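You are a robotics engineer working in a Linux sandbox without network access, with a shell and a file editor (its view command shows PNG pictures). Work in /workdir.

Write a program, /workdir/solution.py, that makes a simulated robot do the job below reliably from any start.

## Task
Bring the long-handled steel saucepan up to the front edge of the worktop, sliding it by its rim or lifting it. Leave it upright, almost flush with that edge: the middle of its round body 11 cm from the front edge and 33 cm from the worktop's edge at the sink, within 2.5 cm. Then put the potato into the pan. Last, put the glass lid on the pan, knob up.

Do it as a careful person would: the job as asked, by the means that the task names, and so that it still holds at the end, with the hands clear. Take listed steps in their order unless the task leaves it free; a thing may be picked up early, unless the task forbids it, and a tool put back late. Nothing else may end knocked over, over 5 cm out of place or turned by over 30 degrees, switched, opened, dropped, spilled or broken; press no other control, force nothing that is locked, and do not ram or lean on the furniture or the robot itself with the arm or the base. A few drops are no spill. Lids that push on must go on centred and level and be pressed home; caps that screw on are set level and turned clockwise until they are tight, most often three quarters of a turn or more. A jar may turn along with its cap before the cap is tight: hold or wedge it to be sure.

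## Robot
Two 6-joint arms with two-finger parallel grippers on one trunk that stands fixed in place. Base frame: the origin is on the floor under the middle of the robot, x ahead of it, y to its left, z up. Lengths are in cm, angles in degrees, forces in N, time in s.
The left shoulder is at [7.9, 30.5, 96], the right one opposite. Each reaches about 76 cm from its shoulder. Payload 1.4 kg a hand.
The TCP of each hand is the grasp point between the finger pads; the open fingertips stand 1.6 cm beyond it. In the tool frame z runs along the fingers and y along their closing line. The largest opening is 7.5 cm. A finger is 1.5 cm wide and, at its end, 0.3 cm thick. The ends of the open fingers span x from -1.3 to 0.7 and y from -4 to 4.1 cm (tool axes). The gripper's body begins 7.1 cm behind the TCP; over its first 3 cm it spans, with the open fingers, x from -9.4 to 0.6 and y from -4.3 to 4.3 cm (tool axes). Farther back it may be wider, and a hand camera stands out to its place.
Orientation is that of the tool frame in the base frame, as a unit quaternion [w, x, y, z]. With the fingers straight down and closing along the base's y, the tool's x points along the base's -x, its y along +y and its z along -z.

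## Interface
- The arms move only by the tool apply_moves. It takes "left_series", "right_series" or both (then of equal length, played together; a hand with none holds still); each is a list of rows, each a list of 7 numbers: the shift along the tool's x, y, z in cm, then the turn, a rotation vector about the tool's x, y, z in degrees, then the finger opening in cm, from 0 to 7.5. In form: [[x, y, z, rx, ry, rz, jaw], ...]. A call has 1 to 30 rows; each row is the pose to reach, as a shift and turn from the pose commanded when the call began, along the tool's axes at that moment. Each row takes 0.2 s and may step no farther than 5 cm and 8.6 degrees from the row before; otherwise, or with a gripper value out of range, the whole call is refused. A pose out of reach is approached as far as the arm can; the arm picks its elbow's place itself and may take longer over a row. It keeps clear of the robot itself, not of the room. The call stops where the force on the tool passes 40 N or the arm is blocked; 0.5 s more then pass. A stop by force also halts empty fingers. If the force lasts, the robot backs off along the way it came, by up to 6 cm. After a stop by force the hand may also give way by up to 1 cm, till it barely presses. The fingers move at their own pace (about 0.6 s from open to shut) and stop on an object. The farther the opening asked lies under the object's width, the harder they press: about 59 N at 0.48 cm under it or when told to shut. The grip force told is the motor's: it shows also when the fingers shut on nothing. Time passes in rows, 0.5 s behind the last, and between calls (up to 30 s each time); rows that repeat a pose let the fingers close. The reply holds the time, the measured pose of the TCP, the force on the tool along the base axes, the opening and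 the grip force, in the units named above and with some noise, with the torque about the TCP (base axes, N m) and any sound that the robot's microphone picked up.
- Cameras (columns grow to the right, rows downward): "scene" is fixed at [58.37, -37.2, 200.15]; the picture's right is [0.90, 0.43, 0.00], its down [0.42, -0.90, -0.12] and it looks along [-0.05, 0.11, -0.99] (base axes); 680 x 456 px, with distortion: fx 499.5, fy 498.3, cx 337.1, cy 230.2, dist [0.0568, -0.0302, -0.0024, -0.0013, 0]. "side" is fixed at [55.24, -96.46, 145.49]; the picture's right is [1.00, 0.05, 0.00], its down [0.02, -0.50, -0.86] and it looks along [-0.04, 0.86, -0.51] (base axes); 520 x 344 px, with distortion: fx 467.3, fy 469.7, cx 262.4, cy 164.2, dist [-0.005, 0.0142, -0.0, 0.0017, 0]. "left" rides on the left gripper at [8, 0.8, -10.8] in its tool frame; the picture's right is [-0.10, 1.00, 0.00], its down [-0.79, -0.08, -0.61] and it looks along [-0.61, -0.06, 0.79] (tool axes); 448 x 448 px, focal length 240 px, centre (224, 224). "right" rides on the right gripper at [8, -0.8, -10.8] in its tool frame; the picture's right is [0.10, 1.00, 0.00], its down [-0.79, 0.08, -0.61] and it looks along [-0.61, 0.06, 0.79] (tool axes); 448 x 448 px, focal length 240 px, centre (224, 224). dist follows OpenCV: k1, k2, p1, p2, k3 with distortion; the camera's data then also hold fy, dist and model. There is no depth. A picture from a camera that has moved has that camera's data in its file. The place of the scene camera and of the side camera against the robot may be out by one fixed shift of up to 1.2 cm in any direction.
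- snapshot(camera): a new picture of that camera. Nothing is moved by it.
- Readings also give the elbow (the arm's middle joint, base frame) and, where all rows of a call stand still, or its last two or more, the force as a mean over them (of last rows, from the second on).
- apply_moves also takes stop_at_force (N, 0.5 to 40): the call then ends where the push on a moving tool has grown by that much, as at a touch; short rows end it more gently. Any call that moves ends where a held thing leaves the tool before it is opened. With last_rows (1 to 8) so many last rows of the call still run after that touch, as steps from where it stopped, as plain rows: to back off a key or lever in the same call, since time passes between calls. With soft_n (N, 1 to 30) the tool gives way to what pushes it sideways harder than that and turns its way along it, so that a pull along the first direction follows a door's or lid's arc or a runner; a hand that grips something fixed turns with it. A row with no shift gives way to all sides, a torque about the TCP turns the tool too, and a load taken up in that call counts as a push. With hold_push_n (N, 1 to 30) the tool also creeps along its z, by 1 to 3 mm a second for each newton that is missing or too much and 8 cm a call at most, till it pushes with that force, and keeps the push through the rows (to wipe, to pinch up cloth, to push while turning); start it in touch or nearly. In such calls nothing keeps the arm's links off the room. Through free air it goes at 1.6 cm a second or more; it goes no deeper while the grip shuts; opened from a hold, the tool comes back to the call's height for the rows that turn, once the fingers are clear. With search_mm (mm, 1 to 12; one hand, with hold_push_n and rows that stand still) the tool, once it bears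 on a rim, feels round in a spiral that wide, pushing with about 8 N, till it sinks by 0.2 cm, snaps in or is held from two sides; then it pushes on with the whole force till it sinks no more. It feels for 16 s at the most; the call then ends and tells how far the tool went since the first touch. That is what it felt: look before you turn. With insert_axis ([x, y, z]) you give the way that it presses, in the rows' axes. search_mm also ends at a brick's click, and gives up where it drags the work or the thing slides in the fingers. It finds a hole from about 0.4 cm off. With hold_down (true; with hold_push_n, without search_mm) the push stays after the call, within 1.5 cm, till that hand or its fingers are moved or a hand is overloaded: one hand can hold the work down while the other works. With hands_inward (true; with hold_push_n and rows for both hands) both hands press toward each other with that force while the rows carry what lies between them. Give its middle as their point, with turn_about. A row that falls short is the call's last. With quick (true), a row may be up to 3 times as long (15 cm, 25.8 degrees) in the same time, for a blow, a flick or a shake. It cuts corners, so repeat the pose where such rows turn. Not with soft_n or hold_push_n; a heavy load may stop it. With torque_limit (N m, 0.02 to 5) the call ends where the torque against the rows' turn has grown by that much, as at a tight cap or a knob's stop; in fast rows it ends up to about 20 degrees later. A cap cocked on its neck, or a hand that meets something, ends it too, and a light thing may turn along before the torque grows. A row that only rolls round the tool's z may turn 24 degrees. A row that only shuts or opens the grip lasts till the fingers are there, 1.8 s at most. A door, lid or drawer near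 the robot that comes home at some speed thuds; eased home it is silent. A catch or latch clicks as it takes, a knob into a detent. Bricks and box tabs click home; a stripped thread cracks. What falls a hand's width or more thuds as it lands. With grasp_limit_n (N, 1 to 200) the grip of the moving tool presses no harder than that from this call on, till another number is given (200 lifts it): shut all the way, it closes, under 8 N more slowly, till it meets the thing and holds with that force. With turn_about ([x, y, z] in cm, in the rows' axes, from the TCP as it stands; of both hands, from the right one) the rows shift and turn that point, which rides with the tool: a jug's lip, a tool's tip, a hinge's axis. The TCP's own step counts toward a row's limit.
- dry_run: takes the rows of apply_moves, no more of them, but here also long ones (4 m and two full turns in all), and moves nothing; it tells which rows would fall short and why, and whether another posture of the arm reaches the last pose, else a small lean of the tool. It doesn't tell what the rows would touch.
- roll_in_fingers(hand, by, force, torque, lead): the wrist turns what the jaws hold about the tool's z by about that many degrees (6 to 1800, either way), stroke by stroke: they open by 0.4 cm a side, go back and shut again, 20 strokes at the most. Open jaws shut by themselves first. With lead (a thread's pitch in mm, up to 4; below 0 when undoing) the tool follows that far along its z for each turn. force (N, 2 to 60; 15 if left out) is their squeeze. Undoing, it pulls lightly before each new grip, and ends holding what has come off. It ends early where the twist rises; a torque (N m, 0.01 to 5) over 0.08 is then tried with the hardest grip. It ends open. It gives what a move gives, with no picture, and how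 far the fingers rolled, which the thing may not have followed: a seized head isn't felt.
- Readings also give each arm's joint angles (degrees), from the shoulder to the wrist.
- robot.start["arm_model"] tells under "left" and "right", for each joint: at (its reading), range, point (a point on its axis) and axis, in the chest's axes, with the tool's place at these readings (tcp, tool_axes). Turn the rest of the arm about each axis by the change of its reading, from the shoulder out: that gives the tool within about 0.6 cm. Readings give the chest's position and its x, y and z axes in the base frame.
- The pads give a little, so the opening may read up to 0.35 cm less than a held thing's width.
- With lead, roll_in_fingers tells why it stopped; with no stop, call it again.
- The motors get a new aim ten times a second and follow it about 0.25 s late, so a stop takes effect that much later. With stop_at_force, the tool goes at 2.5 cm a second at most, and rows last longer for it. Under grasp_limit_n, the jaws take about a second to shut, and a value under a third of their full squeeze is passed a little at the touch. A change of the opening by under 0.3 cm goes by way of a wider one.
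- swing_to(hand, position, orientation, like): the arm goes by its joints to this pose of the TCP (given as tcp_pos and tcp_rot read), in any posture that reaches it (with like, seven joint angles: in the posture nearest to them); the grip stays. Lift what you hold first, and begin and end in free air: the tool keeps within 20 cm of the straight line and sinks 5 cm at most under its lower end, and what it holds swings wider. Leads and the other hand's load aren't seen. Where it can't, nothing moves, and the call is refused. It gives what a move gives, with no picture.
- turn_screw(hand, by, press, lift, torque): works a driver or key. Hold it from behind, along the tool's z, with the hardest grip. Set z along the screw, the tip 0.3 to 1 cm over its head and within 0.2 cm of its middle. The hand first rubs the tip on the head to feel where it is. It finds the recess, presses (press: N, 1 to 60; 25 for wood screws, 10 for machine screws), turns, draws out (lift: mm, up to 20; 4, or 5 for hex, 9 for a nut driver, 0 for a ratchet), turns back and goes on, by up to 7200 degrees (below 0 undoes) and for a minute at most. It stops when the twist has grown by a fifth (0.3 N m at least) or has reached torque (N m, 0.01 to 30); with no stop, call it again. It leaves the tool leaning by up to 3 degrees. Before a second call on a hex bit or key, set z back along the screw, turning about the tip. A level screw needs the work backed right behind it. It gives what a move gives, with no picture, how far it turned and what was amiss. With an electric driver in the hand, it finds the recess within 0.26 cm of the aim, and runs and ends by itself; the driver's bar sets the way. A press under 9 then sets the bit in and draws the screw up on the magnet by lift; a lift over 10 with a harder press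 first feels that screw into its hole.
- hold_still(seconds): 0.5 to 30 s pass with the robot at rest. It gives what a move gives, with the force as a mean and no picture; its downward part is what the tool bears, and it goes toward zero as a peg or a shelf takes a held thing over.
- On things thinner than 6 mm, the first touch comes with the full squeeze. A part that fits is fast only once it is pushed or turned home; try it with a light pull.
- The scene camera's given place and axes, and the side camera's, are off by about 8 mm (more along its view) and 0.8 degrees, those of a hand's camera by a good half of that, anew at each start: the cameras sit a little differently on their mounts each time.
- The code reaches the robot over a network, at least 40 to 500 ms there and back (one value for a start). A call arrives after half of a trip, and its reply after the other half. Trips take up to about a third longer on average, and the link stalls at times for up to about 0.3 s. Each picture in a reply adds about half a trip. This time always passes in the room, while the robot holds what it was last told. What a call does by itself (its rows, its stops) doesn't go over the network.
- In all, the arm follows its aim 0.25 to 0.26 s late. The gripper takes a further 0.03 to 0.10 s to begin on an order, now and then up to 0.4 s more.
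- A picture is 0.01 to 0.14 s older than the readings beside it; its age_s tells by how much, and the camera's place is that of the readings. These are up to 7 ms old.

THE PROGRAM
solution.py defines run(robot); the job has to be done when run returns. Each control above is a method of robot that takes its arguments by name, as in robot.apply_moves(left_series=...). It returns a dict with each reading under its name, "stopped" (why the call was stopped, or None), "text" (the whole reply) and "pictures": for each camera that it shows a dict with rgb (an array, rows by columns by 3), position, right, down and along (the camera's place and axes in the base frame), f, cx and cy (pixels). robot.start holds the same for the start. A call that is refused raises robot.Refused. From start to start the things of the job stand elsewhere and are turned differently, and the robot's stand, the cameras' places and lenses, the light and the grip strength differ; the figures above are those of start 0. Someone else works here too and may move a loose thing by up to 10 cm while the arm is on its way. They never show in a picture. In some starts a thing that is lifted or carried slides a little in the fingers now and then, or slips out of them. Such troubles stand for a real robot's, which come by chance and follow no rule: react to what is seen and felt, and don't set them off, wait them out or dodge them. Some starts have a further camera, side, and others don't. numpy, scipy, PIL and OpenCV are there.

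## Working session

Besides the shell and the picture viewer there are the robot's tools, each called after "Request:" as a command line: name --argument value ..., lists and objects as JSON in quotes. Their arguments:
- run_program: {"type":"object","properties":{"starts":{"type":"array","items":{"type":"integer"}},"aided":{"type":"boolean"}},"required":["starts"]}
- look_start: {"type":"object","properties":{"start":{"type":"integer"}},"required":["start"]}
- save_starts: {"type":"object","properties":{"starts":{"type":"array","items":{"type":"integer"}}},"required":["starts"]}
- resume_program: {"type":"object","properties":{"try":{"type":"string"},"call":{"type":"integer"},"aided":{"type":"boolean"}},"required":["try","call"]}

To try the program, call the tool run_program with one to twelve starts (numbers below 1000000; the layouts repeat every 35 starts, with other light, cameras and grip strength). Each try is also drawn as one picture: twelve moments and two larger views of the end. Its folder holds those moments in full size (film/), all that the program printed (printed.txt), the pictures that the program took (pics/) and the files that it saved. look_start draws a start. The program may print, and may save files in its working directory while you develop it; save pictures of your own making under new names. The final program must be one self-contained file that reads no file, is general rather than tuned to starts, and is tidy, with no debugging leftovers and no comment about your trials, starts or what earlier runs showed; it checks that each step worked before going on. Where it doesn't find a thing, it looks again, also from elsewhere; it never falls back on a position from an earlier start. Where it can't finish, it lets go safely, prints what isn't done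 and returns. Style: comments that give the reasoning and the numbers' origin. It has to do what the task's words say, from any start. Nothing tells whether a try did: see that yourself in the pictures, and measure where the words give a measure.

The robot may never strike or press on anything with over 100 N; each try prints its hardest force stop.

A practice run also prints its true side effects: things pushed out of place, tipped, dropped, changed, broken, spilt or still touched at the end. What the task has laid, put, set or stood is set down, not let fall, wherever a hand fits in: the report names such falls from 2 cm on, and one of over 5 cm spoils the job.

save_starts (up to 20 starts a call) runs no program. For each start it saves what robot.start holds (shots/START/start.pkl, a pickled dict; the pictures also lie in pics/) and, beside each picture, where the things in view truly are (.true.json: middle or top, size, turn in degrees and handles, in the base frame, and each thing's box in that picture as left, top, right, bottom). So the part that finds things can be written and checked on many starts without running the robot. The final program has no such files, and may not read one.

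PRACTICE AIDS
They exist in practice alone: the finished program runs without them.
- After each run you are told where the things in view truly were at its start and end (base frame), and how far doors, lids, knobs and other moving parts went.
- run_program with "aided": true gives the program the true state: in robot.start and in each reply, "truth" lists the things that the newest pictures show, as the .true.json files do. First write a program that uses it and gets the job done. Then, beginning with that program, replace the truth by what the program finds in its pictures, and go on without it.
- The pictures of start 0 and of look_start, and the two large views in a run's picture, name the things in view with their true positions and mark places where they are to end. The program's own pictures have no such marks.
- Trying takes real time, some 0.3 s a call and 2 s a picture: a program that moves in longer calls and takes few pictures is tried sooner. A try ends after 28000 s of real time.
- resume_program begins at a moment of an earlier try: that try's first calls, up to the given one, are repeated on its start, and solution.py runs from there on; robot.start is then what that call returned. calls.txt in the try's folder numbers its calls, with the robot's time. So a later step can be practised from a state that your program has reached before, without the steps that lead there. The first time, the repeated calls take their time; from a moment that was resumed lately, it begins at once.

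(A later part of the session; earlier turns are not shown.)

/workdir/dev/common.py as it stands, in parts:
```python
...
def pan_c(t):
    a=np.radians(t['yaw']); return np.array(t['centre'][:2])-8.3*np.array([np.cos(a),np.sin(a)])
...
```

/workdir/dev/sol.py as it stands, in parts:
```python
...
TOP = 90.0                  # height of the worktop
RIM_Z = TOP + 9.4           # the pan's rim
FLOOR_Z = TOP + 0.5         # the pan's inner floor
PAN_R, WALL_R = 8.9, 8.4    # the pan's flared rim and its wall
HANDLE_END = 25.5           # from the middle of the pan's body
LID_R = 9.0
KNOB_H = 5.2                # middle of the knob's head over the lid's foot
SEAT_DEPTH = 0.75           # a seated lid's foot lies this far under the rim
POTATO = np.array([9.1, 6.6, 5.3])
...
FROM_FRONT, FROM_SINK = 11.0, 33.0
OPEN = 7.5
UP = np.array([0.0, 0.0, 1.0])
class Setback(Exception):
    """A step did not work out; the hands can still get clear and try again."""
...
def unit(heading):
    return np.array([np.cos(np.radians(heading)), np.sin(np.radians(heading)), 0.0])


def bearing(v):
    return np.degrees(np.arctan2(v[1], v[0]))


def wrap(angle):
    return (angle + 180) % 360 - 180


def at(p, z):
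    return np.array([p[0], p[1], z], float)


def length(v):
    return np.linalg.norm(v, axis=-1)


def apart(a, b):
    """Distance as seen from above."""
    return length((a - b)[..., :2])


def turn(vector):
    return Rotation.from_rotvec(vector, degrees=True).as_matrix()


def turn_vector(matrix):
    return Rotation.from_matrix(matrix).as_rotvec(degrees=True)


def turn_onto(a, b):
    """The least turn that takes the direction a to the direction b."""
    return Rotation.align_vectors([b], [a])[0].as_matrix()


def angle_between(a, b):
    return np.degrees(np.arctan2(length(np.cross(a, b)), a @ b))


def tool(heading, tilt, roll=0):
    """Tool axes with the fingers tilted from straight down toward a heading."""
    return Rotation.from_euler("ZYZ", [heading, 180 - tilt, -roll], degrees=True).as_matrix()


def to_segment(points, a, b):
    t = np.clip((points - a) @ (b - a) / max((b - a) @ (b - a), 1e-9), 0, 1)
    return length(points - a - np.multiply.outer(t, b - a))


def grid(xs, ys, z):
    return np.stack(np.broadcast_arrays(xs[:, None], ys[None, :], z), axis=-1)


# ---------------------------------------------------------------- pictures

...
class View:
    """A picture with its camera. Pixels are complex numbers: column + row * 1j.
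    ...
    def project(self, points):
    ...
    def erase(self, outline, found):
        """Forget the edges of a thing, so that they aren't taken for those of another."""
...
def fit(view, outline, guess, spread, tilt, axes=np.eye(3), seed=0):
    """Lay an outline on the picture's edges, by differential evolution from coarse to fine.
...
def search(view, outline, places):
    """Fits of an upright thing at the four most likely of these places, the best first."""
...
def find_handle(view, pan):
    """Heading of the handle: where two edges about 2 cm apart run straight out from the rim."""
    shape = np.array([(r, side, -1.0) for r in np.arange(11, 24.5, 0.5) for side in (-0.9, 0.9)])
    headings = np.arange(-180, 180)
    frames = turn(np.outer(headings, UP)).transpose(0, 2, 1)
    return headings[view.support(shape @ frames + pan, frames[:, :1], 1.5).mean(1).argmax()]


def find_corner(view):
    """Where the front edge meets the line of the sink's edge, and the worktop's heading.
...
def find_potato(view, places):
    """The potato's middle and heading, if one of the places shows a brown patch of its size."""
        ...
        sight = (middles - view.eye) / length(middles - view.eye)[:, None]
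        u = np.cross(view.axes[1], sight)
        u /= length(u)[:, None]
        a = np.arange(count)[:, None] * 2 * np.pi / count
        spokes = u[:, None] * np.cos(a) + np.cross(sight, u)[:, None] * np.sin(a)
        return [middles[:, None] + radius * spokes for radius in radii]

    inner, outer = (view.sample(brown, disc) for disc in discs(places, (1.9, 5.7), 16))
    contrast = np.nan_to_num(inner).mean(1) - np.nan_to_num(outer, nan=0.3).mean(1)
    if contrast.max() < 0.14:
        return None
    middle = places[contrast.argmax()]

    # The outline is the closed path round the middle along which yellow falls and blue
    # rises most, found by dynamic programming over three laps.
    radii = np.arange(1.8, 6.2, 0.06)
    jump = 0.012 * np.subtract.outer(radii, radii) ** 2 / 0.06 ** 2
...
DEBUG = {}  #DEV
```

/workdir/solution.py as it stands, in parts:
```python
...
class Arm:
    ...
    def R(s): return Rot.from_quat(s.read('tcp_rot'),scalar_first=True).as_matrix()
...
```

```bash
cd /workdir/dev; cat > p2_arm.py <<'E'
# ---------------------------------------------------------------- arms

# What a hand carries: its radius, the least opening that means it is still there, and the
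# grip as it was taken (TCP and tool axes, with the thing standing on the worktop).
Load = namedtuple("Load", "name radius least_width point axes")

TRAVEL_Z = TOP + 19    # hand and hand camera pass over the covered pan at this height


class Arm:
    def __init__(self, robot, side):
        self.robot, self.side, self.readings = robot, side, robot.start
        self.jaw, self.load = OPEN, None
        self.aim = self.point, self.axes    # the commanded pose, which the soft joints trail
        self.finger_fits = []

        # The arm is a turntable, three joints in one upright plane, and a wrist that swings
        # sideways and rolls. Its sizes and limits come from the robot's own model.
        model = robot.start["arm_model"][side]
        chest = np.array(robot.start["chest position"])
        joints, last_axis = np.array(model["point"]) + chest, np.array(model["axis"][6])
        tcp, axes = np.array(model["tcp"]) + chest, np.array(model["tool_axes"]).T
        wrist = joints[6] + last_axis * ((joints[5] - joints[6]) @ last_axis)
        self.base = at(joints[0], joints[1][2])
        self.shoulder_out = length(joints[1] - self.base)
        self.wrist = (wrist - tcp) @ axes
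        self.links = length([joints[3] - joints[1], joints[4] - joints[3], wrist - joints[4]])
        used = [1, 3, 4, 5, 6]
        zeros = np.array(model["at"])[used] - self.joint_angles(tcp, axes)
        self.limits = np.array(model["range"])[used] - zeros[:, None]
        self.limits[3:] -= self.limits[3:].mean(axis=1, keepdims=True)
        self.limits[1, 0] = 20    # a straighter elbow can't correct its reach

    @property
    def point(self):
        return np.array(self.readings[self.side + "_tcp_pos"])

    @property
    def axes(self):
        return Rotation.from_quat(np.roll(self.readings[self.side + "_tcp_rot"], -1)).as_matrix()

    @property
    def width(self):
        return self.readings[self.side + "_gripper_width"]

    def toward(self, point):
        return bearing(point - self.base)

    def joint_angles(self, point, axes):
        """Shoulder, elbow and the wrist's pitch, swing and roll for a pose."""
        wrist, fingers = point + axes @ self.wrist - self.base, axes[:, 2]
        ahead, left = unit(bearing(wrist)), unit(bearing(wrist) + 90)
        pitch = np.arctan2(fingers @ ahead, fingers[2]) % (2 * np.pi)
        upper, fore, last = self.links
        out = wrist @ ahead - self.shoulder_out - last * np.sin(pitch)
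        up = wrist[2] - last * np.cos(pitch)
        cosine = (out ** 2 + up ** 2 - upper ** 2 - fore ** 2) / (2 * upper * fore)
        elbow = np.arccos(np.clip(cosine, -1, 1))
        shoulder = np.arctan2(out, up) - np.arctan2(fore * np.sin(elbow), upper + fore * np.cos(elbow))
        unrolled = ahead * np.cos(pitch) - UP * np.sin(pitch)
        return np.degrees([shoulder, elbow, pitch - shoulder - elbow,
                           np.arcsin(np.clip(fingers @ left, -1, 1)),
                           np.arctan2(axes[:, 1] @ unrolled, axes[:, 0] @ unrolled)])

    def slack(self, point, axes):
        """Degrees left to the nearest joint limit; below 0 the pose is out of reach."""
        angles = self.joint_angles(point, axes)
        return min((angles - self.limits[:, 0]).min(), (self.limits[:, 1] - angles).min())

    def leaned(self, point, axes):
        """These axes, leaned outward just enough: high or far, the hand can't point down."""
        hinge = unit(self.toward(point) - 90)
        leans = (turn(hinge * lean) @ axes for lean in range(0, 80, 2))
        return next((lean for lean in leans if self.slack(point, lean) > 3), axes)

    def play(self, rows, **options):
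        options[self.side + "_series"] = np.array(rows, float).tolist()
        self.readings = self.robot.apply_moves(**options)
        if self.readings["stopped"]:
            self.aim = self.point, self.axes
        if self.load and self.width < self.load.least_width:
            name, self.load = self.load.name, None
            raise Setback(f"the {name} slipped out of the fingers")
        if self.readings["stopped"]:
            raise Setback(self.readings["stopped"])

    def move(self, point, axes=None, step=3.0):
        """Change the commanded pose by what the measured one lacks, so sag stays made up for."""
        shift = point - self.point
        change = np.eye(3) if axes is None else axes @ self.axes.T
        aim_point, aim_axes = self.aim
        lag = aim_point - self.point, self.axes.T @ aim_axes
        row = np.r_[shift @ aim_axes, turn_vector(change) @ aim_axes]
        if length(row[:3]) > 130 or length(row[3:]) > 179:  #DEV
            note("HUGE MOVE")  #DEV
        count = int(np.clip(np.ceil(max(length(row[:3]) / step, length(row[3:]) / min(7, 3 * step))), 1, 30))
        self.aim = aim_point + shift, change @ aim_axes
        try:  #DEV
            self.play([[*row * (i + 1) / count, self.jaw] for i in range(count)])  #DEV>
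        finally:  #DEV
            note("   ", self.side[0], "to", point, "err", self.point - point, turn_vector(self.axes @ (self.axes if axes is None else axes).T), "lag", self.aim[0] - self.point, "F", self.readings[self.side + "_wrist_force"], "w", self.width, self.readings["stopped"] or "", [v for k, v in self.readings.items() if "out of reach" in k or "sound" in k or "heard" in k] or "")  #DEV
        if "out of reach" in self.readings["text"]:    # the command then ends where the arm did
            self.aim = self.point + lag[0], self.axes @ lag[1]

    def settle(self, point, axes, step=3.0, within=0.2):
        """Go to a pose in free air, and take out what friction and load leave undone."""
        for _ in range(4):
            self.move(point, axes, step)
            if length(self.point - point) < within and length(turn_vector(axes @ self.axes.T)) < 6 * within:
                return
        if length(self.point - point) > within + 1:
            raise Setback(f"the {self.side} hand does not get to its place")

    def rise(self, z):
        if z > self.point[2] + 1:
            self.move(at(self.point, z), self.leaned(at(self.point, z), self.axes))

    def travel(self, point, axes):
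        """With an empty hand: up, across and down."""
        above = at(point, max(TRAVEL_Z, point[2]))
        self.rise(TRAVEL_Z)
        self.move(above, self.leaned(above, axes))
        self.settle(point, self.leaned(point, axes), within=0.5)

    def grip(self, force):
        self.jaw = 0
        self.play([[0] * 7] * 4, grasp_limit_n=force)
        note("    grip", self.width, self.readings[self.side + "_grip_force"], self.point)  #DEV
        return self.width

    def release(self, opening=OPEN):
        self.jaw, self.load = opening, None
        self.play([[0] * 6 + [opening]] * 3)
        note("    open", self.width, self.point, [v for k, v in self.readings.items() if "sound" in k or "heard" in k] or "")  #DEV

    def park(self):
        """Up and out to the robot's side, where the arm hides nothing from the scene camera."""
        heading = 55 if self.side == "left" else -55
        place = at(self.base + 30 * unit(heading), TRAVEL_Z)
        if length(self.point - place) > 3:
            self.rise(TOP + 11)
            self.rise(TRAVEL_Z)
            self.jaw = OPEN
            self.move(place, tool(heading, 35))
            self.aim = self.point, self.axes

    def look(self):
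        """A view from the hand's camera, put right on its mount by where it sees the fingers."""
        view = View(self.robot.snapshot(camera=self.side)["pictures"][self.side], self.point)
        if self.width > OPEN - 0.15 and len(self.finger_fits) < 3:
            found = fit(view, finger_outline, self.point, 0.4, 0.3, self.axes)
            self.finger_fits.append((found.score, *(found.point - self.point) @ self.axes))
            note("  fingers", np.array(self.finger_fits[-1]))  #DEV
        score, *offset = max(self.finger_fits, default=(0, 0, 0, 0))
        if score > 0.35:
            view.eye -= self.axes @ offset
        return view


E
cat > p3_plan.py <<'E'
# ---------------------------------------------------------------- choosing grips

# pan: the middle of its rim; potato: its middle; lid: the middle of its foot.
Things = namedtuple("Things", "goal pan handle potato potato_heading lid")


def clearance(point, axes, jaw, things, touching=None):
    """The least gap between the hand, taken as a set of balls, and what it is not to touch."""
    h = jaw / 2
    sides = [(-0.3, h + 0.2, 1, 0.6), (-0.6, h + 0.4, -1, 0.8), (-0.4, h + 0.9, -3.5, 1),
             (-2.2, h + 0.7, -3.5, 1), (-0.4, h + 1.8, -6.2, 1), (-4, h + 1.5, -6.2, 1),
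             (-0.9, 2.8, -8.6, 1.5), (-4.4, 2.8, -8.6, 1.5), (-7.9, 2.8, -8.6, 1.5)]
    middle = [(-0.9, 0, -8.6, 1.5), (-7.9, 0, -8.6, 1.5), (-4.4, 0, -13, 3.5), (-4.4, 0, -18, 4.5),
              (2, 0, -11.5, 1), (4.5, 0, -11.2, 1.2), (8.3, 0, -11.2, 2.4)]    # body, wrist, camera
    balls = np.vstack([sides, np.array(sides) * [1, -1, 1, 1], middle])
    points, fingers = point + balls[:, :3] @ axes.T, balls[:, 2] > -5
    z = points[:, 2]

    def over_disc(middle, radius, top):
        return np.hypot((apart(points, middle) - radius).clip(0), (z - top).clip(0))

    wall = np.hypot(apart(points, things.pan) - 8.55, (z - RIM_Z).clip(0)) - 0.35
    along = unit(things.handle)
    gaps = [np.where(fingers, np.inf, z - TOP),
            np.where(fingers & (touching == "pan"), np.inf, wall),
            to_segment(points, things.pan + PAN_R * along - UP, things.pan + 24.5 * along - UP) - 1.2]
    if touching != "potato":
        gaps.append(over_disc(things.potato, 1.9, things.potato[2]) - POTATO[2] / 2)
    if touching != "lid":
        gaps += [over_disc(things.lid, LID_R, things.lid[2] + 2.5), over_disc(things.lid, 2, things.lid[2] + 5.8)]
    return (np.min(gaps, axis=0) - balls[:, 3]).min()


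def best_of(options, what):
    """Options are tuples that begin with their merit."""
    if not options:
        raise Setback(f"neither arm reaches {what}")
    return max(options, key=lambda option: option[0])[1:]


def slid(things, point, axes, swing, part):
    """The pose of a hand on the pan, that part of the way to the goal."""
    turned = turn(UP * swing * part)
    return things.pan + at(things.goal - things.pan, 0) * part + turned @ (point - things.pan), turned @ axes


def plan_slide(arms, things):
    """An arm, its pinch on the rim, and how far to turn the pan on the way.

    The hand can't point down that far out, so it straddles the wall at the pan's side,
    tilted along it. The turn follows the arm and takes the handle away from the potato.
    """
    options = []
    for arm, side, off, tilt in itertools.product(arms, (1, -1), range(0, 91, 10), range(20, 76, 5)):
        heading = arm.toward(things.pan) + side * off
        axes = tool(heading, tilt)
        point = things.pan + WALL_R * unit(heading + 90 * side) + 0.9 * unit(heading) - 1.4 * UP

        def margins(swing, part):
            p, r = slid(things, point, axes, swing, part)
            slack = min(arm.slack(p, r), arm.slack(p + 4 * UP, r) + 5)
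            there = things._replace(pan=slid(things, things.pan, axes, 0, part)[0], handle=things.handle + swing * part)
            return slack, clearance(p, r, 5, there, "pan") if slack > 5 else 0

        if margins(0, 0)[1] < 0.5:
            continue
        for handle in range(-90, 1, 15):
            swing = wrap(handle - things.handle)
            slack, gap = np.min([margins(swing, part) for part in (0, 0.33, 0.67, 1)], axis=0)
            if gap > 0.5:
                free = to_segment(things.potato[:2], things.goal[:2], (things.goal + HANDLE_END * unit(handle))[:2])
                merit = (0.3 * min(slack, 20) + 3 * min(gap, 2.5) + min(free, 15)
                         - 0.1 * tilt - 0.04 * abs(swing) - 0.03 * abs(off - 30))
                options.append((merit, arm, point, axes, swing))
    return best_of(options, "the pan's rim")


def half_height(turned):
    """Half the potato's height, with its length along the first column of turned."""
    return length(turned[2] * POTATO) / 2


def plan_potato(arms, things, into_pan):
    """An arm, its axes for a grip across the potato, and its pose in the pan."""
    options = []
    lying = turn(UP * things.potato_heading)
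    for arm in arms:
        picks, puts = [], []
        for flip, tilt, lean in itertools.product((0, 180), range(-30, 51, 5), range(-30, 31, 5)):
            axes = tool(things.potato_heading + flip, tilt) @ turn([lean, 0, 0])
            back = things.potato - 5 * axes[:, 2]
            slack = min(arm.slack(things.potato, axes), arm.slack(back, axes) + 3)
            if slack > 6:
                gap = min(clearance(p, axes, OPEN, things, "potato") for p in (things.potato, back))
                if gap > -0.3:
                    picks.append((0.2 * min(slack, 15) + 3 * min(gap, 2) - 0.06 * abs(tilt) - 0.2 * abs(lean), axes))
        heading = arm.toward(things.pan)
        for tilt, roll, short in itertools.product(range(0, 41, 5), range(-60, 61, 30), (0, 1, 2)):
            axes = tool(heading, tilt, roll)
            point = at(things.pan, FLOOR_Z + POTATO[2] / 2) - short * unit(heading)
            slack = arm.slack(point + UP, axes)
            if slack > 4:
                gap = min(clearance(p, arm.leaned(p, axes), OPEN, things, "potato") for p in (point, point + 3 * UP))
                askew = np.degrees(abs(axes[2, 1]))
                puts.append((0.2 * min(slack, 12) + 5 * min(gap, 1.5) - 0.05 * tilt - 0.2 * askew - 0.3 * short,
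                             -short * unit(heading), axes))
        if not into_pan:
            options += [(merit, arm, axes, None, None) for merit, axes in picks]
            continue
        for pick, put in itertools.product(picks, puts):
            on_end = half_height(put[2] @ pick[1].T @ lying) - POTATO[2] / 2
            options.append((pick[0] + put[0] - 3 * on_end, arm, pick[1], put[1], put[2]))
    return best_of(options, "the potato")


def stand_off(axes):
    """From a lid on the pan to where the hand's camera sees the whole rim through its glass.

    That is toward the camera, which sits at (8, 0, -10.8) in the tool frame.
    """
    way = axes @ [8, 0, -10.8] + (KNOB_H - 1) * UP
    return at(0.45 * way, max(0.45 * way[2], 3.2))


def plan_lid(arms, things, onto_pan):
    """An arm, and its axes at the knob where the lid is and where it goes, equally tilted."""
    options = []
    knob, seat = things.lid + KNOB_H * UP, things.pan + (KNOB_H - SEAT_DEPTH) * UP
    for arm, tilt in itertools.product(arms, range(20, 66, 5)):
        ends = []
        for point in (knob, seat) if onto_pan else (knob,):
            high = at(point, seat[2] + 3) if onto_pan else point + 3 * UP
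            choices = []
            for off in range(-60, 61, 15):
                axes = tool(arm.toward(point) + off, tilt)
                slack = min(arm.slack(point, axes), arm.slack(high, axes))
                gap = clearance(point, axes, OPEN, things, "lid")
                if slack > 5 and gap > 0:
                    choices.append((0.3 * min(slack, 15) + 3 * min(gap, 2.5) - 0.01 * abs(off), axes))
            ends.append(max(choices, key=lambda choice: choice[0], default=None))
        if all(ends):
            options.append((ends[0][0] + ends[-1][0] - 0.15 * tilt, arm, ends[0][1], ends[-1][1]))
    return best_of(options, "the lid's knob")


E
cat > p4_job.py <<'E'
# ---------------------------------------------------------------- the job

def levelled(view, found):
    """Where a thing known to stand level truly is, and the turn that the hand's readings lack."""
    error = turn_onto(found.axes[:, 2], UP)
    return view.pivot + error @ (found.point - view.pivot), error


def locate(view, outline, guess, least=0.25):
    """Fit a thing near a guess in a hand's picture, searching wider if it isn't found at once."""
    found = fit(view, outline, guess, 1.2, 3)
    if found.score < least + 0.15:
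        near = np.arange(-4, 4.1, 0.5)
        wider = search(view, outline, guess + grid(near, near, 0).reshape(-1, 3))[0]
        found = max(found, wider, key=lambda f: f.score)
    note("  locate", outline.__name__, found.point, turn_vector(found.axes), round(found.score, 2), "guess", guess)  #DEV
    show(view, outline, found)  #DEV
    return found if found.score > least else None


class Job:
    def __init__(self, robot):
        self.robot = robot
        self.arms = [Arm(robot, "left"), Arm(robot, "right")]
        self.corner = self.heading = None    # of the worktop, as the scene camera has them
        self.seen = None                     # the things, as the scene camera has them
        self.shift = np.zeros(3)             # from there to where the hands find them
        self.lid_on = self.seated = False

    @property
    def things(self):
        places = {name: getattr(self.seen, name) + self.shift for name in ("goal", "pan", "potato", "lid")}
        return self.seen._replace(**places)

    # Looking

    def fixed_view(self, camera="scene"):
        return View(self.robot.snapshot(camera=camera)["pictures"][camera])

    def worktop(self, z, depth=(2, 52), width=(0, 80), step=0.8):
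        """Places over the worktop, so far from the front edge and from the sink."""
        places = grid(np.arange(*depth, step), np.arange(*width, step), z - TOP).reshape(-1, 3)
        return self.corner + places @ turn(UP * self.heading).T

    def survey(self):
        view = self.fixed_view()
        if self.corner is None:
            self.corner, self.heading = find_corner(view)
        goal = self.corner + turn(UP * self.heading) @ [FROM_FRONT, FROM_SINK, 0]
        if self.lid_on:
            return
        lid = search(view, lid_outline, self.worktop(TOP))[0]
        pan = search(view, pan_outline, self.worktop(RIM_Z))[0]
        potato = find_potato(view, self.worktop(TOP + POTATO[2] / 2))
        if potato is None or lid.score < 0.3:
            raise Setback("not found")
        self.seen = Things(goal, pan.point, find_handle(view, pan.point), *potato, lid.point)
        note("SURVEY", *self.seen, "scores %.2f %.2f" % (pan.score, lid.score), "pan off", pan.point - goal)  #DEV

    def track_pan(self, guess):
        """Bring the pan's place up to date from the scene camera, unless an arm hides it."""
        near = np.arange(-11, 11, 0.6)
        view = self.fixed_view()
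        pan = search(view, pan_outline, guess + grid(near, near, 0).reshape(-1, 3))[0]
        note("  track", pan.point - self.seen.goal, round(pan.score, 2))  #DEV
        show(view, pan_outline, pan)  #DEV
        if pan.score > 0.25:
            self.seen = self.seen._replace(pan=pan.point)
        return pan.score > 0.25

    def confirm(self, name, point):
        """Take a hand camera's word for where a thing is; too far off, it has been moved."""
        shift = at(point - getattr(self.seen, name), 0)
        note("  confirm", name, point, "shift", shift)  #DEV
        if length(shift) > 4.5:
            raise Setback(f"the {name} has been moved")
        self.shift = shift

    def sight(self, arm, name, outline, least=0.25):
        """Find the pan or the lid with a hand's camera."""
        view = arm.look()
        found = locate(view, outline, getattr(self.things, name), least)
        if found is None:
            raise Setback(f"the {name} is not where it was")
        point, error = levelled(view, found)
        self.confirm(name, point)
        return point, error

    # The pan

    def slide_pan(self):
        arm = plan_slide(self.arms, self.things)[0]
        heading = arm.toward(self.things.pan)
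        arm.travel(at(self.things.pan, TRAVEL_Z) - 12 * unit(heading), tool(heading, 35))
        rim, error = self.sight(arm, "pan", pan_outline)
        things = self.things
        _, point, axes, swing = plan_slide([arm], things)
        note("  slide plan", arm.side, point, "heading", bearing(axes[:, 2]), "tilt", angle_between(axes[:, 2], -UP), "swing", swing)  #DEV
        point, axes = point + (rim[2] - RIM_Z) * UP, error.T @ axes
        arm.jaw = 5.5
        arm.travel(point + 5.5 * UP, axes)
        arm.look()  #DEV
        before = self.seen.pan
        if self.track_pan(before) and apart(self.seen.pan, before) > 1.5:
            raise Setback("the pan has been moved")
        arm.move(point, axes, 1.2)
        arm.move(point, axes)
        if length(arm.point - point) > 1 or not 0.15 < arm.grip(30) < 2:
            raise Setback("the fingers missed the pan's rim")
        point, axes = arm.point, arm.axes
        for part in (0.5, 1):
            arm.move(*slid(things, point, axes, swing, part), 1.2)
        # The pan turns and tips a little in the pinch. Let it stand free, look, and put it right.
        for last in (False, False, True):
            arm.release(4.5)
            if not self.track_pan(self.seen.goal) or last:
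                break
            miss = at(self.seen.goal - self.seen.pan, 0)
            if not 0.6 < length(miss) < 5 or not 0.15 < arm.grip(30) < 2:
                break
            target = arm.point + miss
            for _ in range(2):
                arm.move(at(target, arm.point[2]), step=0.6)

    # The potato

    def pick_potato(self, into_pan):
        arm, axes, *_ = plan_potato(self.arms, self.things, into_pan)
        point = self.things.potato
        arm.travel(at(point - 5 * axes[:, 2], RIM_Z + 5), axes)
        for back in (5.5, 2.8, 0):
            near = np.arange(-4, 4.1, 0.5)
            view = arm.look()
            found = find_potato(view, point + grid(near, near, 0).reshape(-1, 3))
            note("  potato", found, DEBUG["contrast"], DEBUG["area"])  #DEV
            show(view, None, None)  #DEV
            if found is None or apart(found[0], point) > 1.5 + 0.6 * back:
                raise Setback("the potato is not where it was")
            point = found[0]
            if back > 5:
                self.confirm("potato", point)
                _, axes, *put = plan_potato([arm], self.things, into_pan)
                note("  potato plan", arm.side, "heading", bearing(-axes[:, 0]), "tilt", angle_between(axes[:, 2], -UP), "lean", np.degrees(axes[2, 1]))  #DEV
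            if back:
                arm.settle(point - back * axes[:, 2], axes, 2)
        arm.move(point, axes, 0.8)
        if length(arm.point - point) < 1.5:
            arm.move(point, axes)
        if length(arm.point - point) > 1 or not 4.8 < arm.grip(40) < 7.3:
            raise Setback("the fingers missed the potato")
        arm.load = Load("potato", POTATO[0] / 2, 3.5, arm.point, arm.axes)
        return arm, *put

    def put_potato(self):
        arm, offset, axes = self.pick_potato(True)
        grip = arm.load
        high = RIM_Z + 6
        arm.settle(at(grip.point, high), arm.leaned(at(grip.point, high), grip.axes), 2, within=1)
        over = at(self.things.pan + offset, high) - 3 * unit(arm.toward(self.things.pan))
        arm.settle(over, arm.leaned(over, axes), 2, within=0.5)
        rim, error = self.sight(arm, "pan", pan_outline, 0.2)
        turned = axes @ grip.axes.T @ turn(UP * self.seen.potato_heading)
        height = half_height(turned) + grip.point[2] - self.seen.potato[2]
        point = rim + offset + (FLOOR_Z - RIM_Z + height) * UP
        axes = error.T @ axes
        way = [(p, arm.leaned(p, axes)) for p in (at(point, high - 1), point + 4 * UP, point)]
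        for pose in way:
            arm.move(*pose, 1.2)
        if arm.point[2] > point[2] + 0.3:
            arm.move(*way[-1])
        arm.look()  #DEV
        arm.release()
        for pose in way[1::-1]:
            arm.move(*pose, 1.5)

    # The lid

    def pick_lid(self, onto_pan):
        arm, axes, _ = plan_lid(self.arms, self.things, onto_pan)
        ahead = unit(bearing(axes[:, 2]))
        arm.travel(at(self.things.lid - 6 * ahead, max(RIM_Z + 4, self.things.lid[2] + 10)), axes)
        lid, error = self.sight(arm, "lid", lid_outline)
        _, axes, put_axes = plan_lid([arm], self.things, onto_pan)
        note("  lid plan", arm.side, "heading", bearing(axes[:, 2]), bearing(put_axes[:, 2]), "tilt", angle_between(axes[:, 2], -UP))  #DEV
        ahead = unit(bearing(axes[:, 2]))
        knob = lid + KNOB_H * UP
        arm.settle(knob - 2 * ahead + 2.5 * UP, error.T @ axes, 2, within=0.5)
        for _ in range(3):
            found = locate(arm.look(), lid_outline, knob - KNOB_H * UP)
            if found is None or length(found.point + KNOB_H * found.axes[:, 2] - knob) > 2:
                raise Setback("the lid is not where it was")
            knob = found.point + KNOB_H * found.axes[:, 2]
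            if length(knob - arm.point) < 0.3:
                break
            arm.move(knob, found.axes @ axes, 1)
        if not 3.3 < arm.grip(200) < 4.5:
            raise Setback("the fingers missed the lid's knob")
        arm.load = Load("lid", LID_R, 1.5, at(arm.point, arm.point[2] - self.seen.lid[2] + TOP), arm.axes)
        self.lid_on = self.seated = False
        return arm, put_axes

    def held_lid(self, arm, view):
        """The lid as it now sits in the fingers."""
        up = arm.axes @ arm.load.axes[2]
        lid = fit(view, lid_outline, arm.point - KNOB_H * up, 0.5, 4, turn_onto(UP, up))
        note("  held", (lid.point + KNOB_H * lid.axes[:, 2] - arm.point) @ arm.axes, turn_vector(lid.axes), round(lid.score, 2))  #DEV
        show(view, lid_outline, lid)  #DEV
        if lid.score < 0.2:
            raise Setback("the lid does not sit well in the fingers")
        return lid

    def put_lid(self):
        arm, axes = self.pick_lid(True)
        grip, things = arm.load, self.things
        axes = turn(UP * (bearing(axes[:, 2]) - bearing(grip.axes[:, 2]))) @ grip.axes
        post = things.pan + (KNOB_H - SEAT_DEPTH) * UP + stand_off(axes)
        start = arm.point
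        arm.settle(start + 2 * UP, grip.axes, 1, within=0.7)
        if things.lid[2] < TOP + 5:    # come up well clear of the pan's flared rim
            start = start + unit(bearing(start - things.pan)) * max(0, PAN_R + LID_R + 3 - apart(start, things.pan))
        arm.settle(at(start, post[2]), grip.axes, 2, within=0.7)
        arm.settle(post, axes, 2, within=0.5)
        rim = things.pan
        for _ in range(3):
            view = arm.look()
            lid = self.held_lid(arm, view)
            view.erase(lid_outline, lid)
            pan = locate(view, pan_outline, rim, 0.2)
            if pan is None:
                raise Setback("the pan is not where it was")
            rim, error = levelled(view, pan)
            self.confirm("pan", rim)
            level = turn_onto(lid.axes[:, 2], pan.axes[:, 2])
            axes = level @ arm.axes
            seat = rim - SEAT_DEPTH * UP - error @ level @ (lid.point - arm.point)
            note("  rel", error @ (lid.point + 2.9 * lid.axes[:, 2] - pan.point), "level", turn_vector(level), "seat", seat)  #DEV
            post = seat + stand_off(axes)
            if length(turn_vector(level)) < 2 and length(post - arm.point) < 1:
                break
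            arm.settle(post, axes, within=0.3)
        post = arm.point, arm.axes
        arm.settle(seat + 1.8 * UP, axes, 1.5, within=0.15)
        arm.look()  #DEV
        arm.move(seat + 0.6 * UP, axes, 0.5)
        arm.move(seat - 0.1 * UP, axes, 0.5)
        arm.move(seat - 0.3 * UP, axes, 0.5)
        arm.look()  #DEV
        arm.release()
        self.lid_on = True
        self.seen = self.seen._replace(lid=self.seen.pan - SEAT_DEPTH * UP)
        arm.settle(*post, 1.5, within=0.4)
        lid = locate(arm.look(), lid_outline, pan.point - SEAT_DEPTH * UP)
        self.seated = lid is not None and angle_between(lid.axes[:, 2], pan.axes[:, 2]) < 2.5
        note("SEATED", self.seated, lid and (angle_between(lid.axes[:, 2], pan.axes[:, 2]), lid.point - pan.point))  #DEV

    # Making room, and getting out of trouble

    def in_the_way(self, point, radius):
        return to_segment(point[..., :2], self.seen.pan[:2], self.seen.goal[:2]) < PAN_R + radius

    def set_aside(self, arm):
        """Set the load down at the nearest free place along the front that is off the pan's way."""
        load, things = arm.load, self.things
        other, room = (self.seen.lid, LID_R) if load.name == "potato" else (self.seen.potato, POTATO[0] / 2)
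        places = self.worktop(load.point[2], (load.radius + 2, 26.5 - load.radius), (load.radius + 2, 68), 1)
        free = ~self.in_the_way(places, load.radius + 3.5) & (apart(places, other) > load.radius + room + 2)
        for place in sorted(places[free] + self.shift, key=lambda place: apart(place, load.point)):
            axes = turn(UP * (arm.toward(place) - arm.toward(load.point))) @ load.axes
            if arm.slack(place + UP, axes) > 2 and clearance(place, axes, OPEN, things, load.name) > 1:
                break
        else:
            place, axes = load.point, load.axes
        blocked = (to_segment(things.pan[:2], arm.point[:2], place[:2]) < PAN_R + load.radius
                   or any(clearance(p + 2 * UP, axes, OPEN, things, load.name) < 0
                          for p in np.linspace(at(arm.point, place[2]), place, 8)))
        z = place[2] + (RIM_Z - TOP + 2.5 if blocked else 2)
        for p, r in ((at(arm.point, max(z, arm.point[2])), arm.axes), (at(place, z), axes)):
            arm.settle(p, arm.leaned(p, r), 1.5, within=0.7)
        for _ in range(2):
            arm.move(place - 0.1 * UP, axes, 1)
        arm.look()  #DEV
        arm.release()
        arm.move(arm.point - 3 * axes[:, 2] + UP, step=1.5)

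    def clear_hands(self):
        for arm in self.arms:
            if arm.load:
                self.set_aside(arm)
            elif arm.jaw == 0:
                arm.release(5)
            arm.park()

    def next_step(self):
        seen = self.seen
        potato_in = apart(seen.potato, seen.pan) < WALL_R
        if apart(seen.pan, seen.goal) > (1.7 if potato_in else 1.2):
            if self.in_the_way(seen.lid, LID_R + 1):
                return lambda: self.set_aside(self.pick_lid(False)[0])
            if not potato_in and self.in_the_way(seen.potato, POTATO[0] / 2):
                return lambda: self.set_aside(self.pick_potato(False)[0])
            return self.slide_pan
        if not potato_in:
            return self.put_potato
        return None if self.seated else self.put_lid


def run(robot):
    job = Job(robot)
    for _ in range(10):
        try:
            job.clear_hands()
            job.survey()
            step = job.next_step()
            if step is None:
                print("Done.")
                return
            note("STEP", step.__name__)  #DEV
            step()
        except Setback as setback:
            print("Setback:", setback)
            note("SETBACK", setback)  #DEV
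    print("Not done.")
E
cat > tail.py <<'E'


# ---- development harness
import pickle
np.set_printoptions(precision=2, suppress=True, linewidth=250)
_LOG = []; _OUT = []; _N = [0]
def note(*a):
    _OUT.append(" ".join(("%.2f" % x) if isinstance(x, float) else str(x) for x in a).replace("np.float64", "").replace("array", ""))
def show(view, outline, f):
    if outline is None: a = view.project(DEBUG["border"])
    else:
        M = outline((view.eye - f.point) @ f.axes); a = view.project(M[:, :3] @ f.axes.T + f.point)
    for e in _LOG[::-1]:
        if "pic" in e: e.setdefault("marks", []).append(a); break
class _Proxy:
    def __init__(s, robot): s.r = robot; s.start = robot.start; s.Refused = robot.Refused; s.st = {k: v for k, v in robot.start.items() if k not in ("pictures", "truth")}; _LOG.append(dict(st=s.st))
    def apply_moves(s, **kw):
        rep = s.r.apply_moves(**kw); _N[0] += 1; s.st = {k: v for k, v in rep.items() if k not in ("pictures", "truth")}; _LOG.append(dict(st=s.st)); return s.st
    def snapshot(s, camera):
        rep = s.r.snapshot(camera=camera); _N[0] += 1; T = {t["name"]: t for t in rep.get("truth", [])}
        _LOG.append(dict(cam=camera, pic=rep["pictures"][camera], T=T, st=s.st, n=_N[0])); out = []
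        for k, n in (("saucepan", "pan"), ("potato", "pot"), ("saucepan lid", "lid")):
            if k in T: out += [n, np.array(T[k]["centre"]) - (8.3 * unit(T[k]["yaw"]) if n == "pan" else 0), "y%d t%d" % (T[k]["yaw"], T[k]["tilt"])]
        note("#%d" % _N[0], camera, "t", s.st["time"], *out); return {"pictures": rep["pictures"]}
_run = run
def run(robot):
    try: _run(_Proxy(robot))
    finally:
        open("notes.txt", "w").write("\n".join(_OUT) + "\n"); pickle.dump(_LOG, open("log.pkl", "wb"))
E
cat > mk.sh <<'E'
cd /workdir/dev; cat p?_*.py tail.py > sol.py; cp sol.py ../solution.py
E
sh mk.sh; cat > u5.py <<'E'
from common import *
from sol import *
import time
class Rb: pass
for s in range(35):
    d,T=load(s); r=Rb(); r.start=d; j=Job(r); goal=at(np.array(T['bottle brush']['centre'])+[-19.5,-30,0],TOP)
    th=Things(goal,at(pan_c(T['saucepan']),RIM_Z),T['saucepan']['yaw'],np.array(T['potato']['centre']),T['potato']['yaw']-6,at(T['saucepan lid']['centre'],TOP)); j.seen=th
    t=time.time(); a,p,R,sw=plan_slide(j.arms,th); t1=time.time()
    w=j.in_the_way(th.lid,10),j.in_the_way(th.potato,4.55)
    th=th._replace(pan=at(goal,RIM_Z),handle=th.handle+sw)
    if w[0]: th=th._replace(lid=at([th.lid[0],goal[1]+21],TOP))
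    b,Q,o,Q2=plan_potato(j.arms,th,True); t2=time.time(); c,L,L2=plan_lid(j.arms,th,True); t3=time.time()
    ti=lambda R:round(angle_between(R[:,2],-UP))
    post=th.pan+4.45*UP+stand_off(L2)
    print(s,goal[:2],*map(int,w),'slide',a.side,ti(R),sw,'pot',b.side,ti(Q),round(np.degrees(Q[2,1])),ti(Q2),'lid',c.side,ti(L),round(c.slack(post,L2)),np.array([t1-t,t2-t1,t3-t2]))
E
python u5.py
```

```text
0 [ 44. -20.] 0 0 slide right 60 45.0 pot right 10 0 10 lid right 50 50 [0.33 0.26 0.08]
1 [ 44. -10.] 0 0 slide right 50 60.0 pot right 15 0 10 lid left 50 45 [0.41 0.26 0.06]
2 [39. 15.] 0 0 slide left 55 45.0 pot left 30 0 10 lid left 25 14 [0.43 0.24 0.06]
3 [ 49. -10.] 0 0 slide right 60 30.0 pot right 15 0 10 lid left 55 43 [0.17 0.2  0.05]
4 [44.  0.] 0 0 slide right 60 60.0 pot right 20 0 15 lid left 35 27 [0.24 0.24 0.07]
5 [44.  0.] 0 0 slide right 60 30.0 pot right 5 0 15 lid left 35 27 [0.25 0.38 0.07]
6 [ 44. -15.] 0 0 slide right 60 45.0 pot right 10 0 10 lid left 55 43 [0.21 0.24 0.06]
7 [44. -5.] 1 0 slide right 55 60.0 pot right 10 -10 10 lid left 40 35 [0.22 0.26 0.06]
8 [49.  5.] 0 0 slide right 70 45.0 pot right 20 0 30 lid left 40 37 [0.07 0.2  0.08]
9 [44.  0.] 0 0 slide right 55 30.0 pot right 0 0 15 lid left 35 28 [0.32 0.36 0.07]
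10 [ 39. -15.] 0 0 slide right 55 60.0 pot right 15 0 5 lid right 45 41 [0.35 0.27 0.07]
11 [49. -5.] 0 0 slide right 60 45.0 pot right 5 -5 15 lid left 50 45 [0.23 0.24 0.06]
12 [ 44. -10.] 0 0 slide right 50 45.0 pot right 15 0 10 lid left 50 45 [0.31 0.24 0.06]
13 [44.  0.] 1 0 slide right 60 45.0 pot right 16 5 15 lid left 35 27 [0.21 0.28 0.08]
14 [39. 25.] 0 0 slide left 50 60.0 pot left 25 0 5 lid left 30 20 [0.43 0.23 0.06]
15 [ 44. -20.] 0 0 slide right 50 30.0 pot right 10 0 5 lid right 50 50 [0.36 0.24 0.06]
16 [44.  0.] 0 0 slide right 55 45.0 pot right 10 0 15 lid left 35 28 [0.24 0.23 0.06]
17 [44. -5.] 0 0 slide right 55 30.0 pot right 0 0 10 lid left 40 36 [0.4  0.54 0.09]
18 [ 49. -15.] 0 0 slide right 65 60.0 pot right 15 0 10 lid right 55 61 [0.22 0.32 0.09]
19 [44.  0.] 0 0 slide right 60 60.0 pot right 15 0 15 lid left 35 28 [0.29 0.35 0.09]
20 [44.  0.] 0 0 slide right 60 45.0 pot right 15 0 15 lid left 35 28 [0.34 0.38 0.09]
21 [49.  5.] 1 0 slide right 65 45.0 pot right 15 0 30 lid left 40 37 [0.24 0.3  0.09]
22 [ 44. -15.] 1 0 slide right 55 45.0 pot right 20 0 10 lid right 50 51 [0.39 0.36 0.1 ]
23 [ 44. -20.] 0 0 slide right 55 30.0 pot right 0 0 5 lid right 50 50 [0.49 0.52 0.09]
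24 [ 39. -15.] 0 0 slide right 50 45.0 pot right 15 0 10 lid right 45 41 [0.43 0.3  0.06]
25 [ 44. -15.] 0 0 slide right 45 45.0 pot right 10 0 10 lid left 55 43 [0.46 0.26 0.06]
26 [ 44. -15.] 0 0 slide right 55 60.0 pot right 10 10 5 lid left 55 43 [0.27 0.29 0.07]
27 [39. 15.] 0 0 slide left 50 45.0 pot left 40 0 10 lid left 25 14 [0.47 0.35 0.1 ]
28 [44.  0.] 0 0 slide right 50 30.0 pot right 5 0 15 lid left 35 27 [0.98 0.45 0.11]
29 [44.  0.] 0 0 slide right 55 60.0 pot right 5 5 15 lid left 35 27 [0.41 0.45 0.08]
30 [ 44. -10.] 0 0 slide right 60 45.0 pot right 0 0 10 lid left 50 45 [0.3  0.53 0.1 ]
31 [39.  5.] 0 0 slide left 55 30.0 pot right 0 0 10 lid left 25 13 [0.86 0.39 0.07]
32 [ 49. -10.] 1 0 slide right 45 30.0 pot right 10 0 10 lid left 55 43 [0.54 0.32 0.07]
33 [49. -5.] 0 0 slide right 55 45.0 pot right 15 0 15 lid left 50 45 [0.32 0.37 0.1 ]
34 [44.  0.] 1 0 slide right 55 45.0 pot right 10 0 15 lid left 35 27 [0.33 0.25 0.06]
```

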